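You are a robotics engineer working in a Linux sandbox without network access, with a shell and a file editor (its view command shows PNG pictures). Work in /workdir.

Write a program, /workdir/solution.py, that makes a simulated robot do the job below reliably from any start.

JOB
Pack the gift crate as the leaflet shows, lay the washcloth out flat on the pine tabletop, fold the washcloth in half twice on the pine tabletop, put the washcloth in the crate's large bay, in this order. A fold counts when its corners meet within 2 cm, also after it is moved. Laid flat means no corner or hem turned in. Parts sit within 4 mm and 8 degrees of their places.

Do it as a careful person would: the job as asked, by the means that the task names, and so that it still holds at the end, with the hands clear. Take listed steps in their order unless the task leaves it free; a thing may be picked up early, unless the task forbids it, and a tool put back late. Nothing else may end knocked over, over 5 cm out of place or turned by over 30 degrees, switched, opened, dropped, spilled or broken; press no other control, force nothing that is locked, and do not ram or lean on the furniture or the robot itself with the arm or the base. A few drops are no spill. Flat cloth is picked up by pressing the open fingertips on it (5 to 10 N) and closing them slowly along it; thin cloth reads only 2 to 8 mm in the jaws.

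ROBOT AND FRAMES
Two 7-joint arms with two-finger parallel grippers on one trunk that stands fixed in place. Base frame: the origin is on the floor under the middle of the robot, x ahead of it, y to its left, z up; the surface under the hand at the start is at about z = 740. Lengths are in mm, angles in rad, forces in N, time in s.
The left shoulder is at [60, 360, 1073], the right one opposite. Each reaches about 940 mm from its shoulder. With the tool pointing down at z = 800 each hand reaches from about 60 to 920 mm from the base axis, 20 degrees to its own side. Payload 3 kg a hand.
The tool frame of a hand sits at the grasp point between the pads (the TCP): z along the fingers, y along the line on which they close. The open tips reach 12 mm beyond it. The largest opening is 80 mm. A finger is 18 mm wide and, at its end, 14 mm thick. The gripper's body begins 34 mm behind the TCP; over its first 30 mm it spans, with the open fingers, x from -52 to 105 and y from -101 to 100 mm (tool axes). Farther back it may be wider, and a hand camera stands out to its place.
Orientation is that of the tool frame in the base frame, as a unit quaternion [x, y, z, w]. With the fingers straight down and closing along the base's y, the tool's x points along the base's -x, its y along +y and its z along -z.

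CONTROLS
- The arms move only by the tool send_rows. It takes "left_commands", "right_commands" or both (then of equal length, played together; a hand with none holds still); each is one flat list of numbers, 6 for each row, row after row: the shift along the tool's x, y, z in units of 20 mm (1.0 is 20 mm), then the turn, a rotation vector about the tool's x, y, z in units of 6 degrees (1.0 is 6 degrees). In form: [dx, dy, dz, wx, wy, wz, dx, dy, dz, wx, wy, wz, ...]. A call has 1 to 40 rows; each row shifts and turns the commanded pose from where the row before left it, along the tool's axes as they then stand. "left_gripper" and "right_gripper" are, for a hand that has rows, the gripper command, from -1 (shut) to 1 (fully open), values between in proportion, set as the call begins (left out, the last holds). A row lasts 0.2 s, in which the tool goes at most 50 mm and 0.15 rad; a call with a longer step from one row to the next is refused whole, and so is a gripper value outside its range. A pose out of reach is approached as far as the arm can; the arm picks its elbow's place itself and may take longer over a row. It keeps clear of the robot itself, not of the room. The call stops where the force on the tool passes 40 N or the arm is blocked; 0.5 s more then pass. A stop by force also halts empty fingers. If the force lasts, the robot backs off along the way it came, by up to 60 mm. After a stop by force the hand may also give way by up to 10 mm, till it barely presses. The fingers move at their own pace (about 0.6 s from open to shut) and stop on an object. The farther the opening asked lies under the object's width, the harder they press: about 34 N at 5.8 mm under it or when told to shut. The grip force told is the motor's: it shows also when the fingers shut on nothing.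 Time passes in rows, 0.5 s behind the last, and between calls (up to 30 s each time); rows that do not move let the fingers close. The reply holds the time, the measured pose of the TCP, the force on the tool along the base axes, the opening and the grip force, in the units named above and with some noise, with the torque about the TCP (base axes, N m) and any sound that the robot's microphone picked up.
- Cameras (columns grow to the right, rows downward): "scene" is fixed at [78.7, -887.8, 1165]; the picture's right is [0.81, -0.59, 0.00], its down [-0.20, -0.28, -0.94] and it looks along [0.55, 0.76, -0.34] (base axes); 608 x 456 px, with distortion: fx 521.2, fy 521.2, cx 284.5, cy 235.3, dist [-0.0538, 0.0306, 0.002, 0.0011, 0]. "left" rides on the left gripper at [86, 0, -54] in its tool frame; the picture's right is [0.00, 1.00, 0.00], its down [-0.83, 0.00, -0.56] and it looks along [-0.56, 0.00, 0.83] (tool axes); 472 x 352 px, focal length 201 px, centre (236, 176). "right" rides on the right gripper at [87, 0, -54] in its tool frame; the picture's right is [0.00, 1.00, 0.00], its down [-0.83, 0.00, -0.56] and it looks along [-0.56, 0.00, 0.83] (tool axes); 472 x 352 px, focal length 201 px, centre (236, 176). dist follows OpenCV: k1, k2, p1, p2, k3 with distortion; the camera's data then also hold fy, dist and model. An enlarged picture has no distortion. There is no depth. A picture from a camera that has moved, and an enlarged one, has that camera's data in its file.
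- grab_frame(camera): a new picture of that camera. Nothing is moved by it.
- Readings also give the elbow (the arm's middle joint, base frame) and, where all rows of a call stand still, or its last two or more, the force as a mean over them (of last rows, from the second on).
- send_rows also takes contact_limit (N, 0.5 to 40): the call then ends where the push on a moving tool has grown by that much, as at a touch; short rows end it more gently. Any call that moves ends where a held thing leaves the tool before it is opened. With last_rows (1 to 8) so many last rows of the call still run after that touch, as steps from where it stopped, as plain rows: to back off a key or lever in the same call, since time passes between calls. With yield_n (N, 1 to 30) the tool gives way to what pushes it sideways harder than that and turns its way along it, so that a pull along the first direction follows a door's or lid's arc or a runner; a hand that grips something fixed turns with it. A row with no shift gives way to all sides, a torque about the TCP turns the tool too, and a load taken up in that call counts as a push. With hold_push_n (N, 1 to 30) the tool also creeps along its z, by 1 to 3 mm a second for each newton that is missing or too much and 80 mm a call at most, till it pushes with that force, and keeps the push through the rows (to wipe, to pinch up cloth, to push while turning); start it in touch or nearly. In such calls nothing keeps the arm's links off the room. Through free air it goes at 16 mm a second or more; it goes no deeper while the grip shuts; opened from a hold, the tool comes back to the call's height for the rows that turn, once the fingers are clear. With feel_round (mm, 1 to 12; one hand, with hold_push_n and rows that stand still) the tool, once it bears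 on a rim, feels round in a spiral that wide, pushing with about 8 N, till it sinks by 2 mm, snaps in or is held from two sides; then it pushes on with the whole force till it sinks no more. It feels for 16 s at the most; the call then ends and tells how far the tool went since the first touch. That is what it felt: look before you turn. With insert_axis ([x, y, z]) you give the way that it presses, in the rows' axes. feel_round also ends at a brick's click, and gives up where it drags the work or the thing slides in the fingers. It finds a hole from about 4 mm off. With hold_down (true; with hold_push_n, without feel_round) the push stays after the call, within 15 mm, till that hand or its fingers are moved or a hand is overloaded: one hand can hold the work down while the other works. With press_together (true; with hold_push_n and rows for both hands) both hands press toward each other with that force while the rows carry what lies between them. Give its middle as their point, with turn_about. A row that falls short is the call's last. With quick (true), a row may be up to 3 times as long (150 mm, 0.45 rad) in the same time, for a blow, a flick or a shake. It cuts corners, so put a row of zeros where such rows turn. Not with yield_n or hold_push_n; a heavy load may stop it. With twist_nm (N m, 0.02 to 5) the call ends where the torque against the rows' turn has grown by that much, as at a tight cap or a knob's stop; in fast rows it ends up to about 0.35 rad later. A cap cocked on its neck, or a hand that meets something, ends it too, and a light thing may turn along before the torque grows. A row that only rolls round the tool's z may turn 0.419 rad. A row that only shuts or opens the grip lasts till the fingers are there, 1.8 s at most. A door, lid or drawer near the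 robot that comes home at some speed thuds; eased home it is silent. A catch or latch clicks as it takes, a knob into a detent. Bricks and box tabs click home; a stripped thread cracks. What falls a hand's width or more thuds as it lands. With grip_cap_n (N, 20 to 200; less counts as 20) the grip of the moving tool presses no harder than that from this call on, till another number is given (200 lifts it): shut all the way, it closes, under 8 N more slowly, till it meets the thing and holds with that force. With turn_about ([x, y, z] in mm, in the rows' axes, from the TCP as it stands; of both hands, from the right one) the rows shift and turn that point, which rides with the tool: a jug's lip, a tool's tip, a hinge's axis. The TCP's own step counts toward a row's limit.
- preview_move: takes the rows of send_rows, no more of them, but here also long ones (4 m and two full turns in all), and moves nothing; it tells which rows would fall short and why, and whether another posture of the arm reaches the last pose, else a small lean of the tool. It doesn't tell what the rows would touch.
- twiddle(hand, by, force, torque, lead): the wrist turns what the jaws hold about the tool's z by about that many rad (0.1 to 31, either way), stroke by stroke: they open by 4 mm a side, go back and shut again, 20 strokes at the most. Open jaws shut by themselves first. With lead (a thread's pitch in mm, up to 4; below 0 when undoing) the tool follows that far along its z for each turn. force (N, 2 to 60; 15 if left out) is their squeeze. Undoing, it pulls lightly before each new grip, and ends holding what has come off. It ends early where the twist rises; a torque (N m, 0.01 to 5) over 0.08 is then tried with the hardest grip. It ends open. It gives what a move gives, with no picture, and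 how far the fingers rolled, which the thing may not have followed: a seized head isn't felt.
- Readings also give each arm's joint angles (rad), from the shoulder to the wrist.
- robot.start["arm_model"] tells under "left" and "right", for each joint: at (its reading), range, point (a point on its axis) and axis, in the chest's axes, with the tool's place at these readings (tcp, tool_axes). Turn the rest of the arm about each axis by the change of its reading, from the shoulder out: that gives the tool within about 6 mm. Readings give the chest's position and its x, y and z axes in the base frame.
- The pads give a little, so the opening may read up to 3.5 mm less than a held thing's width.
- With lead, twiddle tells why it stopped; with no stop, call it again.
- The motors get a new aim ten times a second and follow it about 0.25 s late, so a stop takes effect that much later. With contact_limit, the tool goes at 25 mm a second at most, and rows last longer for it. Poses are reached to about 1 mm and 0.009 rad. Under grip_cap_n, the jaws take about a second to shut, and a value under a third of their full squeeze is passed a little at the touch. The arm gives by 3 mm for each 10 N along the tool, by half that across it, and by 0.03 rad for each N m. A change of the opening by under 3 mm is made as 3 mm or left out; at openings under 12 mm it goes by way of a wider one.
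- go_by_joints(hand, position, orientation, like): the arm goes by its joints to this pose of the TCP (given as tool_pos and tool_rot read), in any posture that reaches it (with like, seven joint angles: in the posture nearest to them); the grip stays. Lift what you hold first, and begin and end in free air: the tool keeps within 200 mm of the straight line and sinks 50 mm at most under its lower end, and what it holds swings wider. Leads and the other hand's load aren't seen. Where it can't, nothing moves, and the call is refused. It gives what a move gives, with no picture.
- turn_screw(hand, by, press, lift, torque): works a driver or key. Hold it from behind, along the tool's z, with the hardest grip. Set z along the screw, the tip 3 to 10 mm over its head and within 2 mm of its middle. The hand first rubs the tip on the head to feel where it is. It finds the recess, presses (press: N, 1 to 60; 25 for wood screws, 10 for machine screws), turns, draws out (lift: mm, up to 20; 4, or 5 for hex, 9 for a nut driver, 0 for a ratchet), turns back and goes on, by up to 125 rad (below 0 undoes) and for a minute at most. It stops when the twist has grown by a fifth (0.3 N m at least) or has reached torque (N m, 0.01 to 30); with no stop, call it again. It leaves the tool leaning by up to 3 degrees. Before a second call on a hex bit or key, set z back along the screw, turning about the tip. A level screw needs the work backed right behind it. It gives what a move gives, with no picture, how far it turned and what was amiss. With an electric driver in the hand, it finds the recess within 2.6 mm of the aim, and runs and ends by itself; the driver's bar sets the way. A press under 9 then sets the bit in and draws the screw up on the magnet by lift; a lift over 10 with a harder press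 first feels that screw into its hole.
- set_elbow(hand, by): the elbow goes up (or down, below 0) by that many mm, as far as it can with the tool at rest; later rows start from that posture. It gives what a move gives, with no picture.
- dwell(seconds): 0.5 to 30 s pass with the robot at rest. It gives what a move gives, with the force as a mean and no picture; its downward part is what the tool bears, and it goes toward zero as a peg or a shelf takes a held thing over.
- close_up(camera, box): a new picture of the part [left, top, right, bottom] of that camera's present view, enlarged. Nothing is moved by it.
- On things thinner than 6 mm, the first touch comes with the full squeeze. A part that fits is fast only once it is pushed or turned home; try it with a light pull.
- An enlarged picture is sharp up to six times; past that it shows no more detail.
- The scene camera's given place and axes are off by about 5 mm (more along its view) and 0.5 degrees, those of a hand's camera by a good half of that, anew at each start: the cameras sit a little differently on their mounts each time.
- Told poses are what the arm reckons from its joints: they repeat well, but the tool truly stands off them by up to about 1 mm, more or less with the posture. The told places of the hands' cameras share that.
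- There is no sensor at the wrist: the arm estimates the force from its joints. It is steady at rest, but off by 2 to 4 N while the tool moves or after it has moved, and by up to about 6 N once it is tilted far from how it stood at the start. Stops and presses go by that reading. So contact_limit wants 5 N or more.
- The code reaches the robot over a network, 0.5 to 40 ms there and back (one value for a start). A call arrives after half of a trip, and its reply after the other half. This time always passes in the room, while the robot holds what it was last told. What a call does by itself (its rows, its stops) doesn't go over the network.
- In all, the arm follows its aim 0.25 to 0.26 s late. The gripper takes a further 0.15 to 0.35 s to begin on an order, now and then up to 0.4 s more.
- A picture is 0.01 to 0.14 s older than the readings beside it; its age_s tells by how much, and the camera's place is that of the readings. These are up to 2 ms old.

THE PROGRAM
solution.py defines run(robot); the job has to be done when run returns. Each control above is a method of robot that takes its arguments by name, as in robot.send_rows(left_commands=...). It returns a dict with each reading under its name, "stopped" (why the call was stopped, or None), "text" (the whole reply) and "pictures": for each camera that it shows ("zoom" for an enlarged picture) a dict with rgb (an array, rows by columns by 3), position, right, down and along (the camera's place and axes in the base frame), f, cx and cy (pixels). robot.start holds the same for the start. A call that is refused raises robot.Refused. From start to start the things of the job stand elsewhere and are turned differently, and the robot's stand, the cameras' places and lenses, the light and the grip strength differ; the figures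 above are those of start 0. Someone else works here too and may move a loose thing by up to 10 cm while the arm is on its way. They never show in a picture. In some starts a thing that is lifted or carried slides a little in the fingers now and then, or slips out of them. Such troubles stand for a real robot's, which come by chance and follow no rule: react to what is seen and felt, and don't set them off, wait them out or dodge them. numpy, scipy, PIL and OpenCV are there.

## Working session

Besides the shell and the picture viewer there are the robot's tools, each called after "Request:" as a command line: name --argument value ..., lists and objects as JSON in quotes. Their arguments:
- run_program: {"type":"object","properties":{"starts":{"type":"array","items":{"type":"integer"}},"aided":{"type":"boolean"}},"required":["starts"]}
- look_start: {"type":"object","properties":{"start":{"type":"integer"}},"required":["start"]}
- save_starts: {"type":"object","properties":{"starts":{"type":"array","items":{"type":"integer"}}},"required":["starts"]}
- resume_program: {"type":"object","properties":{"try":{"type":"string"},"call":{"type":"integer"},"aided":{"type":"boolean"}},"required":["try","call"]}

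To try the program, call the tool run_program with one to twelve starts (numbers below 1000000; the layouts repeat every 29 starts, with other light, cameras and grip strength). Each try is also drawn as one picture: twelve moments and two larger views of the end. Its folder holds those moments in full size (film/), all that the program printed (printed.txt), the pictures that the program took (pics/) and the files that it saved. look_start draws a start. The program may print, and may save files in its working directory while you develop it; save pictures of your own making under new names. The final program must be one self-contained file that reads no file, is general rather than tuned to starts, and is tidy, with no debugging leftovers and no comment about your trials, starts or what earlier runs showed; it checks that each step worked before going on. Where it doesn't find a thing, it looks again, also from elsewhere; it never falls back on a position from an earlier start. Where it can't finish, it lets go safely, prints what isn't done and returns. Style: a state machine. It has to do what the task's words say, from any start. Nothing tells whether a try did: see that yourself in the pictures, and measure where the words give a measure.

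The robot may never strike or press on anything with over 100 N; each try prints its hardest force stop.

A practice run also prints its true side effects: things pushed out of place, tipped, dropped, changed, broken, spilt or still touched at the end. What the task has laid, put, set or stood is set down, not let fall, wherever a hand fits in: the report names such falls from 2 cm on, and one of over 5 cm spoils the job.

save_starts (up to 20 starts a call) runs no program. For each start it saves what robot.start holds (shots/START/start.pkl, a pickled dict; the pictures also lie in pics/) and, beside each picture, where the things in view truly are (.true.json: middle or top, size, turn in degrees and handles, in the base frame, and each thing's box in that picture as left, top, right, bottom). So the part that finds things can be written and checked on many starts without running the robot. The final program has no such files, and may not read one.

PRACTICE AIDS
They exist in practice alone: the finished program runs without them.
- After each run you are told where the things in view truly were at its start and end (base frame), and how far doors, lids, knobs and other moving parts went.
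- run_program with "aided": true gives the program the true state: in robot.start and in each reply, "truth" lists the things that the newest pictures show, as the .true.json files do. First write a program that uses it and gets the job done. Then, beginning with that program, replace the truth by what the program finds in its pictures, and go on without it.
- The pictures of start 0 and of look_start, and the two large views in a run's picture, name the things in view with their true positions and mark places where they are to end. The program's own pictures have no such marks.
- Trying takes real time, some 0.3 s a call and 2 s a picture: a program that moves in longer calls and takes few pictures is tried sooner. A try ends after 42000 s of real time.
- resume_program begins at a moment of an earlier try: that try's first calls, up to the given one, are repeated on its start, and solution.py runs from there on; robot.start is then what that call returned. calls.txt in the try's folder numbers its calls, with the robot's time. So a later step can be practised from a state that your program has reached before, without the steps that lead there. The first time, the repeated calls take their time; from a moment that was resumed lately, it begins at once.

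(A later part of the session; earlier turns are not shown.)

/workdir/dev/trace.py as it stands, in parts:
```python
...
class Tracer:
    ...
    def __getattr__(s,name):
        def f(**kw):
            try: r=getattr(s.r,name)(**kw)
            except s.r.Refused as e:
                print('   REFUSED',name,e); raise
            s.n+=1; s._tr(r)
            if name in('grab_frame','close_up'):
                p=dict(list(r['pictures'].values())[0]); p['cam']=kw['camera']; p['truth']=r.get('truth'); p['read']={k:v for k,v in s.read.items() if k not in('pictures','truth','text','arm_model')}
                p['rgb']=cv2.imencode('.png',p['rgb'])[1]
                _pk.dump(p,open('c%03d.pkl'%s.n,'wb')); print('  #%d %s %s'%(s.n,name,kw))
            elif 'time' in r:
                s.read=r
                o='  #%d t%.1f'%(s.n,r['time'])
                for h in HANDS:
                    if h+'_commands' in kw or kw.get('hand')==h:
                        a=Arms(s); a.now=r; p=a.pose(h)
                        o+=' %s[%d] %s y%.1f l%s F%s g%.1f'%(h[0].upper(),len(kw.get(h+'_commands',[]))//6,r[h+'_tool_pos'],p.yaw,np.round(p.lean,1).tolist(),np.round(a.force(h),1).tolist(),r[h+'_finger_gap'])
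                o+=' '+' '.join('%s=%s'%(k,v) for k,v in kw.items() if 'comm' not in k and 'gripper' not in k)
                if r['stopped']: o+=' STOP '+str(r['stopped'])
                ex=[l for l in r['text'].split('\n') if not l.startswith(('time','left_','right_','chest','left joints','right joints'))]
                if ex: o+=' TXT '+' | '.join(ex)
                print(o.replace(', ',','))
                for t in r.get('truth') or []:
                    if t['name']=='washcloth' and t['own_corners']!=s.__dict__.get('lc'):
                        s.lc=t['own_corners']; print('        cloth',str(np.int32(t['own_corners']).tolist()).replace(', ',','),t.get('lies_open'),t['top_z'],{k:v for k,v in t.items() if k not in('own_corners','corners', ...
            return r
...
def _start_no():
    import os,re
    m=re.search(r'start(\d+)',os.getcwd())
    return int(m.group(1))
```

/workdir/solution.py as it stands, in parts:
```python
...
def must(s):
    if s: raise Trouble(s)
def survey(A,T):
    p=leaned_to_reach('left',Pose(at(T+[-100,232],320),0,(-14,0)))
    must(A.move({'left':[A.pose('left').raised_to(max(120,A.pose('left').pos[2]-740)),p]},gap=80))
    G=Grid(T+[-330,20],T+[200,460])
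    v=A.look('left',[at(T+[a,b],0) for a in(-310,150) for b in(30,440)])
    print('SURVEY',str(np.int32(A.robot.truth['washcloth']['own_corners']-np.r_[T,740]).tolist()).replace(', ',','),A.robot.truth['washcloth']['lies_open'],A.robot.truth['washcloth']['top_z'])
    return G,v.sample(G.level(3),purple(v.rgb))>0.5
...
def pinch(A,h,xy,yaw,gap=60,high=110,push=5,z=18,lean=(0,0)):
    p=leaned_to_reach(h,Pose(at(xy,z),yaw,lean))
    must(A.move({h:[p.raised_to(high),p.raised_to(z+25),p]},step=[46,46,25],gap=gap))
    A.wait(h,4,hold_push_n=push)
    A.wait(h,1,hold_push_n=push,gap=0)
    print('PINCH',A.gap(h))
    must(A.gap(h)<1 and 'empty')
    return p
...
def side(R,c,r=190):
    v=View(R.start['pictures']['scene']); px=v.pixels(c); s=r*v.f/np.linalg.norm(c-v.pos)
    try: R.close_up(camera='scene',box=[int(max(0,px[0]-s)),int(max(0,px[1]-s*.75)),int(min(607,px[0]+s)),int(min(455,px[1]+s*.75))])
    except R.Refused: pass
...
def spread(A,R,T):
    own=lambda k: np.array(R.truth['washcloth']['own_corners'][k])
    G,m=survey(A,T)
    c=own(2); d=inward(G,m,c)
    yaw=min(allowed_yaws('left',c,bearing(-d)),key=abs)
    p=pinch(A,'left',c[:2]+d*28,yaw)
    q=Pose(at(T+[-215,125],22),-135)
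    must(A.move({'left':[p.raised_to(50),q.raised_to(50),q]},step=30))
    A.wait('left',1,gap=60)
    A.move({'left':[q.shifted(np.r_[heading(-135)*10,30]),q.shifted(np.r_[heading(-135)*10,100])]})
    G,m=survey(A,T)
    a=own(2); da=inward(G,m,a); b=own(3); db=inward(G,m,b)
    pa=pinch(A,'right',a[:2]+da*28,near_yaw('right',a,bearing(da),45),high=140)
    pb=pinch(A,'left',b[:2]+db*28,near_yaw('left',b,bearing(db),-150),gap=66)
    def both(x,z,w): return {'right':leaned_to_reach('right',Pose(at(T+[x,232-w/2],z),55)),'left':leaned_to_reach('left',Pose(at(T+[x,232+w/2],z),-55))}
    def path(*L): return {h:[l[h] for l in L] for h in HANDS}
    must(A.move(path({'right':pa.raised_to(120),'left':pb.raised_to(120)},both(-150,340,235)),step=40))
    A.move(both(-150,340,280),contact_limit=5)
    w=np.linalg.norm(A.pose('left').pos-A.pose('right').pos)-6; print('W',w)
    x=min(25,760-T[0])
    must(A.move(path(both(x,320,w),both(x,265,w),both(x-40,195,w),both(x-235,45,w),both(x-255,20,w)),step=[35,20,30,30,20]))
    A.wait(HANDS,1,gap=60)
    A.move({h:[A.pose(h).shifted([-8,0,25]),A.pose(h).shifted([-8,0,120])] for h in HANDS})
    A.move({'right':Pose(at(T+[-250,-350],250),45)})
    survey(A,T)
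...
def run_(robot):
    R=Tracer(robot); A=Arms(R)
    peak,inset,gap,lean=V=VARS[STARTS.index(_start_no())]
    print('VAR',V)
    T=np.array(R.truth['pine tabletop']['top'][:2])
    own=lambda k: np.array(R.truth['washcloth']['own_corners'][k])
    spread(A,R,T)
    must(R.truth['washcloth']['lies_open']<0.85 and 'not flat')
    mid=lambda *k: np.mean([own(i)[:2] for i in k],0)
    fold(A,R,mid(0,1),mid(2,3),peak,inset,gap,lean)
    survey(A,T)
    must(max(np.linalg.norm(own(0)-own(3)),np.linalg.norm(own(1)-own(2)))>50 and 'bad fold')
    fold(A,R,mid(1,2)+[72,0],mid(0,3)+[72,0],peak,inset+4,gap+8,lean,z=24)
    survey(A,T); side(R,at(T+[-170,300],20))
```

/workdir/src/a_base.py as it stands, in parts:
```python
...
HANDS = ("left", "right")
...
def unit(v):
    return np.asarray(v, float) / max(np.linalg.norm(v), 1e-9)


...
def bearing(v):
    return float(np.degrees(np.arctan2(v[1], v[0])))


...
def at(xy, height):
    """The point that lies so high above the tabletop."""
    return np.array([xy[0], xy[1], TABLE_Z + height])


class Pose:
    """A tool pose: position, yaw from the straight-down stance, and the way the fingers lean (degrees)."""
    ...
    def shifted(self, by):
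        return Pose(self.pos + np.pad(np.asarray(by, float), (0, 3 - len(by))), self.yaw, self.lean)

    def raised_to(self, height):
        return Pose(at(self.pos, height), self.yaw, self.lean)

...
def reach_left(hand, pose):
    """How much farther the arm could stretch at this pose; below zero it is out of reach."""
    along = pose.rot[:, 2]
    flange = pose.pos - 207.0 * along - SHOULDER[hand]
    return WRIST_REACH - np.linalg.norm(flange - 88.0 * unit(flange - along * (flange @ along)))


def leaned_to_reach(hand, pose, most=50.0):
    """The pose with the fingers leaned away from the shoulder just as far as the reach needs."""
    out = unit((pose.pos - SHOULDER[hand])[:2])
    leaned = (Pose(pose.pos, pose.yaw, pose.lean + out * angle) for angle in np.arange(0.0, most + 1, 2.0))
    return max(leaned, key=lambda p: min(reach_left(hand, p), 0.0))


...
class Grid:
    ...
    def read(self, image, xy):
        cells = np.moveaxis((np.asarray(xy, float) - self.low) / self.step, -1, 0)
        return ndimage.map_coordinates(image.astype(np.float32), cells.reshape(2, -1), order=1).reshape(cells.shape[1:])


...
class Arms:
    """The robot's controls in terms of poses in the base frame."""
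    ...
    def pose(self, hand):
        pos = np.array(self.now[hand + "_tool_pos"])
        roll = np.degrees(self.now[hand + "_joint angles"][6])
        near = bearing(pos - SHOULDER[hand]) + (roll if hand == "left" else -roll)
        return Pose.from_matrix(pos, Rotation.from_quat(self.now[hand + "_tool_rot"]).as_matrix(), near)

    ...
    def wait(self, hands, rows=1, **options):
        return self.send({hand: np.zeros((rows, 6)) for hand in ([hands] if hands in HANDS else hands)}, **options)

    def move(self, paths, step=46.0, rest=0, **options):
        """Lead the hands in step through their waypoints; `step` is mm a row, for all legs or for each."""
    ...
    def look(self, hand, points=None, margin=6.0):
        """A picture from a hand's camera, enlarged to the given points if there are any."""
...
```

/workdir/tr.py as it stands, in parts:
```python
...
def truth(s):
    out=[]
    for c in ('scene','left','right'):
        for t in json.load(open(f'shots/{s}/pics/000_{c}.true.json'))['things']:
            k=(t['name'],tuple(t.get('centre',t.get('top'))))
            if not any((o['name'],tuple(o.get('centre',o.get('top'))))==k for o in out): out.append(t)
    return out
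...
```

View /workdir/tmp/a.png

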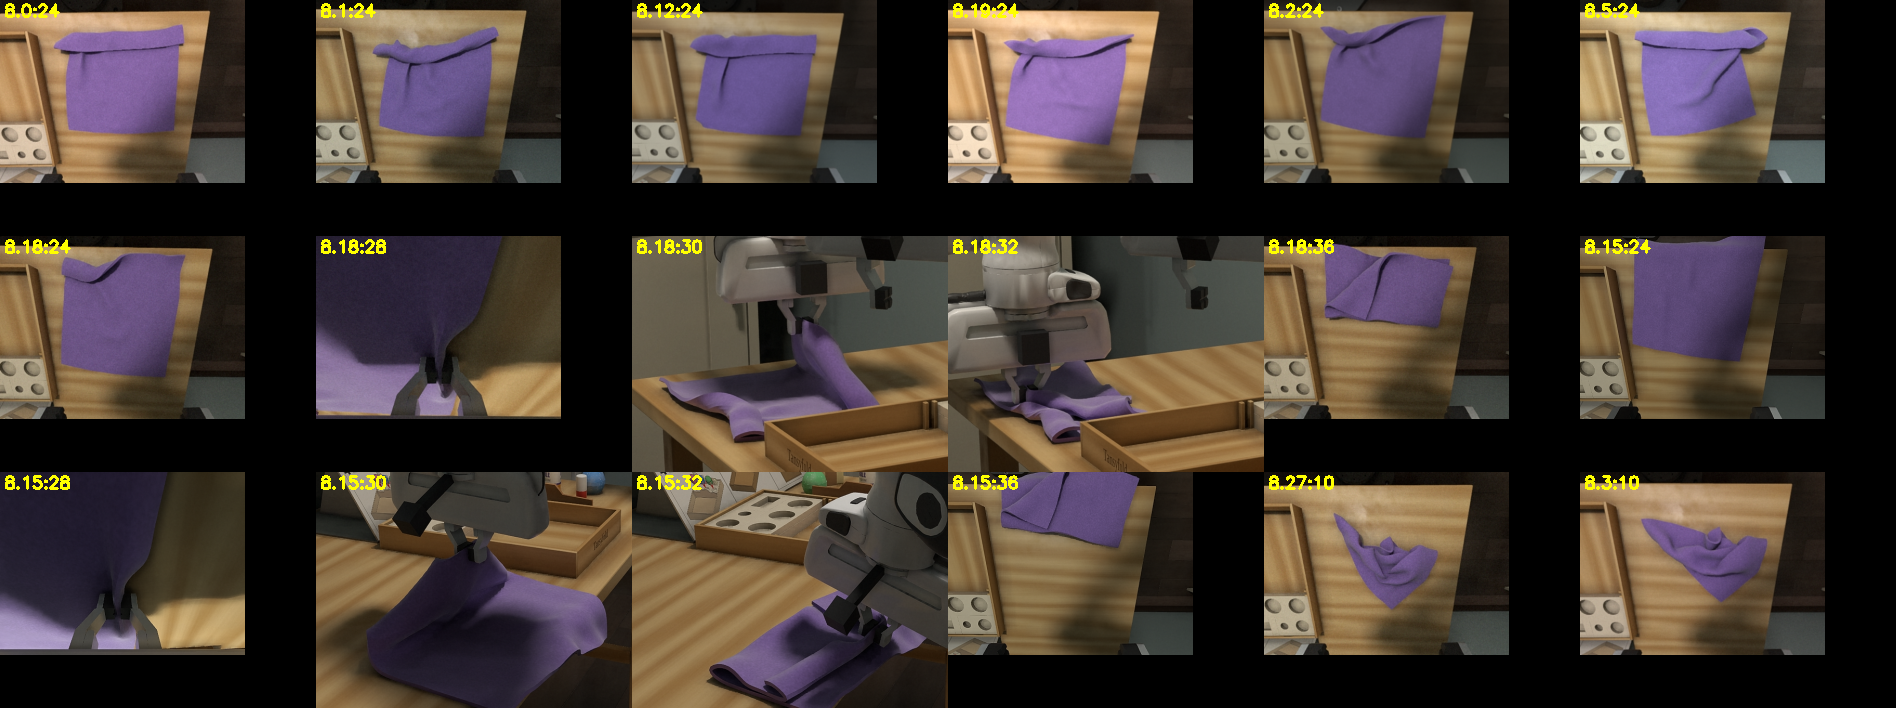

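```bash
cd /workdir
python3 - <<'E'
s=open('dev/xlib.py').read()
a=s.index("    must(A.move(path({'right':pa.raised_to(120)")
s=s[:a]+'''    must(A.move(path({'right':pa.raised_to(120),'left':pb.raised_to(120)},both(-150,340,215)),step=40))
    A.move(both(-150,340,280),contact_limit=5,step=4)
    w=np.linalg.norm(A.pose('left').pos-A.pose('right').pos)-9; print('W',round(w))
    x=80
    while reach_left('right',both(x,265,w)['right'])<0: x-=5
    must(A.move(path(both(x,320,w),both(x,265,w),both(x-60,190,w),both(x-260,60,w),both(x-330,42,w),both(x-332,22,w)),step=[35,20,30,30,20,10]))
    A.wait(HANDS,1,gap=60)
    A.move({h:[A.pose(h).shifted([-8,0,25]),A.pose(h).shifted([-8,0,120])] for h in HANDS})
    A.move({'right':Pose(at(T+[-280,-120],200),70)})
    survey(A,T)
'''
open('dev/xlib.py','w').write(s)
E
cat > dev/x4.py <<'E'
STARTS=[0,1,3,12,18,19,27,2,5,15,17,21]
# gap inset pinchlean releaselean | carry
VARS=[(50,10,0,0,'open'),(50,10,0,25,'closed'),(44,2,8,0,'corner'),(44,2,8,25,'open'),(36,4,12,0,'closed'),(60,10,0,0,'corner'),(50,5,0,0,'far'),(50,10,8,0,'open'),(50,5,8,0,'far'),(50,10,0,0,'closed'),(50,10,0,0,'corner'),(50,5,0,0,'open')]
def path(*L): return {h:[l[h] for l in L] for h in HANDS}
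def run_(robot):
    R=Tracer(robot); A=Arms(R); k=STARTS.index(_start_no())
    gap,inset,pl,rl,carry=V=VARS[k]
    print('VAR',V)
    T=np.array(R.truth['pine tabletop']['top'][:2])
    own=lambda k: np.array(R.truth['washcloth']['own_corners'][k])
    mid=lambda *k: np.mean([own(i)[:2] for i in k],0)
    spread(A,R,T)
    need=T[0]+22-min(own(0)[0],own(1)[0])
    if need>12:
        if k%2:
            p=leaned_to_reach('left',Pose(at(mid(0,1)-[30,0],19),0))
            A.move({'left':[p.raised_to(60),p]},gap=80); A.wait('left',4,hold_push_n=4)
            A.move({'left':A.pose('left').shifted([need,0,0])},step=12,hold_push_n=4)
        else:
            p=pinch(A,'left',mid(0,1)-[10,0],-90,gap=50)
            A.move({'left':[p.shifted([0,0,6]),leaned_to_reach('left',p.shifted([need-15,0,6]))]},step=20); A.wait('left',1,gap=60)
        survey(A,T)
    must(R.truth['washcloth']['lies_open']<0.88 and 'not flat')
    d=unit(mid(0,1)-mid(2,3)); n=np.array([-d[1],d[0]]); e=unit(own(3)[:2]-own(2)[:2])
    g={'right':own(2)[:2]+e*30+d*inset,'left':own(3)[:2]-e*30+d*inset}; Y={'right':bearing(d)+90,'left':bearing(d)-90}
    P={h:leaned_to_reach(h,Pose(at(g[h],18+pl*.45),Y[h],d*pl)) for h in HANDS}
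    must(A.move({h:[P[h].raised_to(110),P[h].raised_to(45),P[h]] for h in HANDS},step=[46,46,25],gap=gap))
    A.wait(HANDS,4,hold_push_n=5); A.wait(HANDS,1,hold_push_n=5,gap=0)
    print('PINCH',A.gap('right'),A.gap('left')); must(min(map(A.gap,HANDS))<1 and 'empty')
    back=max(0,mid(0,1)[0]-(T[0]-118))
    must(A.move({h:[Pose(at(g[h]+d*15,45),Y[h]),Pose(at(g[h]+d*25-[back,0],55),Y[h])] for h in HANDS},step=25))
    for h,c in(('right',2),('left',3)): print('PINCH',np.round(own(c)-A.pose(h).pos)); A.look(h)
    e=unit(own(0)[:2]-own(1)[:2]); d=np.array([e[1],-e[0]]); m=mid(0,1); w=np.linalg.norm(g['left']-g['right'])
    def both(s,z,l=0): return {h:leaned_to_reach(h,Pose(at(m-d*s+e*sg*w/2,z),bearing(d)-sg*90,-d*l)) for h,sg in(('right',-1),('left',1))}
    must(A.move(path(both(210,120),both(150,140),both(90,122,rl/2),both(48,80,rl),both(30,34+rl*.3,rl)),step=22))
    side(R,at(m,50)); A.look('left'); A.look('right')
    A.wait(HANDS,1,gap=50)
    A.move({h:[A.pose(h).shifted(np.r_[d*15,25]),A.pose(h).shifted(np.r_[d*15,100])] for h in HANDS},step=[15,40])
    A.move({'right':Pose(at(T+[-250,-420],250),45)})
    survey(A,T)
    must(max(np.linalg.norm(own(0)-own(3)),np.linalg.norm(own(1)-own(2)))>50 and 'bad fold')
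    a=mid(1,2)-d*60; b=mid(0,3)-d*60; e=unit(b-a); L=np.linalg.norm(b-a)
    p=pinch(A,'left',a+e*(inset+6),bearing(d),gap=gap+6,z=24,lean=e*0)
    A.look('left')
    Q=lambda s,z,l=0: Pose(at(b-e*s,z),bearing(d),-e*l)
    must(A.move({'left':[Q(L-45,50),Q(205,115),Q(150,135),Q(95,120,rl/2),Q(52,85,rl),Q(36,42+rl*.3,rl)]},step=22))
    side(R,at(b,50)); A.look('left')
    A.wait('left',1,gap=56); q=A.pose('left')
    A.move({'left':[q.shifted(np.r_[e*15,25]),q.shifted(np.r_[e*15,80])]},step=[15,40])
    survey(A,T); side(R,at(T+[-190,300],20))
    must(max(np.linalg.norm(own(i)-own(j)) for i in range(4) for j in range(4))>60 and 'bad fold')
    c=mid(0,1,2,3); bay=np.array(R.truth["crate's large bay"]['top'][:2])
    g,yaw,out={'open':(c-d*65-e*20,0,[0,1]),'closed':(c-d*72-e*122,0,[0,-1]),'corner':(c-(d+e)*27,45,[.707,.707]),'far':(c-d*20-e*60,-90,[0,1])}[carry]
    p=pinch(A,'left',g,yaw+bearing(d),gap=76,z=32,push=8); A.look('left')
    out=np.array(out); back=unit(c-(d+e)*72-g); y2=0 if carry=='far' else yaw; r=62 if carry=='corner' else 42
    must(A.move({'left':[p.shifted(np.r_[back*15,50]),p.shifted(np.r_[back*60,170]),Pose(at(bay-out*55,205),y2)]},step=30))
    side(R,at(bay,130))
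    must(A.move({'left':[Pose(at(bay-out*55,r+85),y2),Pose(at(bay+out*(r-10),65),y2),Pose(at(bay+out*r,45),y2)]},step=18))
    A.look('left'); A.wait('left',1,gap=60); q=A.pose('left')
    A.move({'left':[q.shifted([0,0,30]),Pose(at(bay+[40,0],220),0,(-20,0))]},step=[15,40]); A.look('left')
    print('SURVEY',str(np.int32(R.truth['washcloth']['own_corners']-np.r_[bay,740]).tolist()).replace(', ',','),R.truth['washcloth']['lies_open'],R.truth['washcloth']['top_z'])
E
cat src/a_base.py dev/trace.py dev/xlib.py dev/x4.py > solution.py
```

```text
(no output)
```

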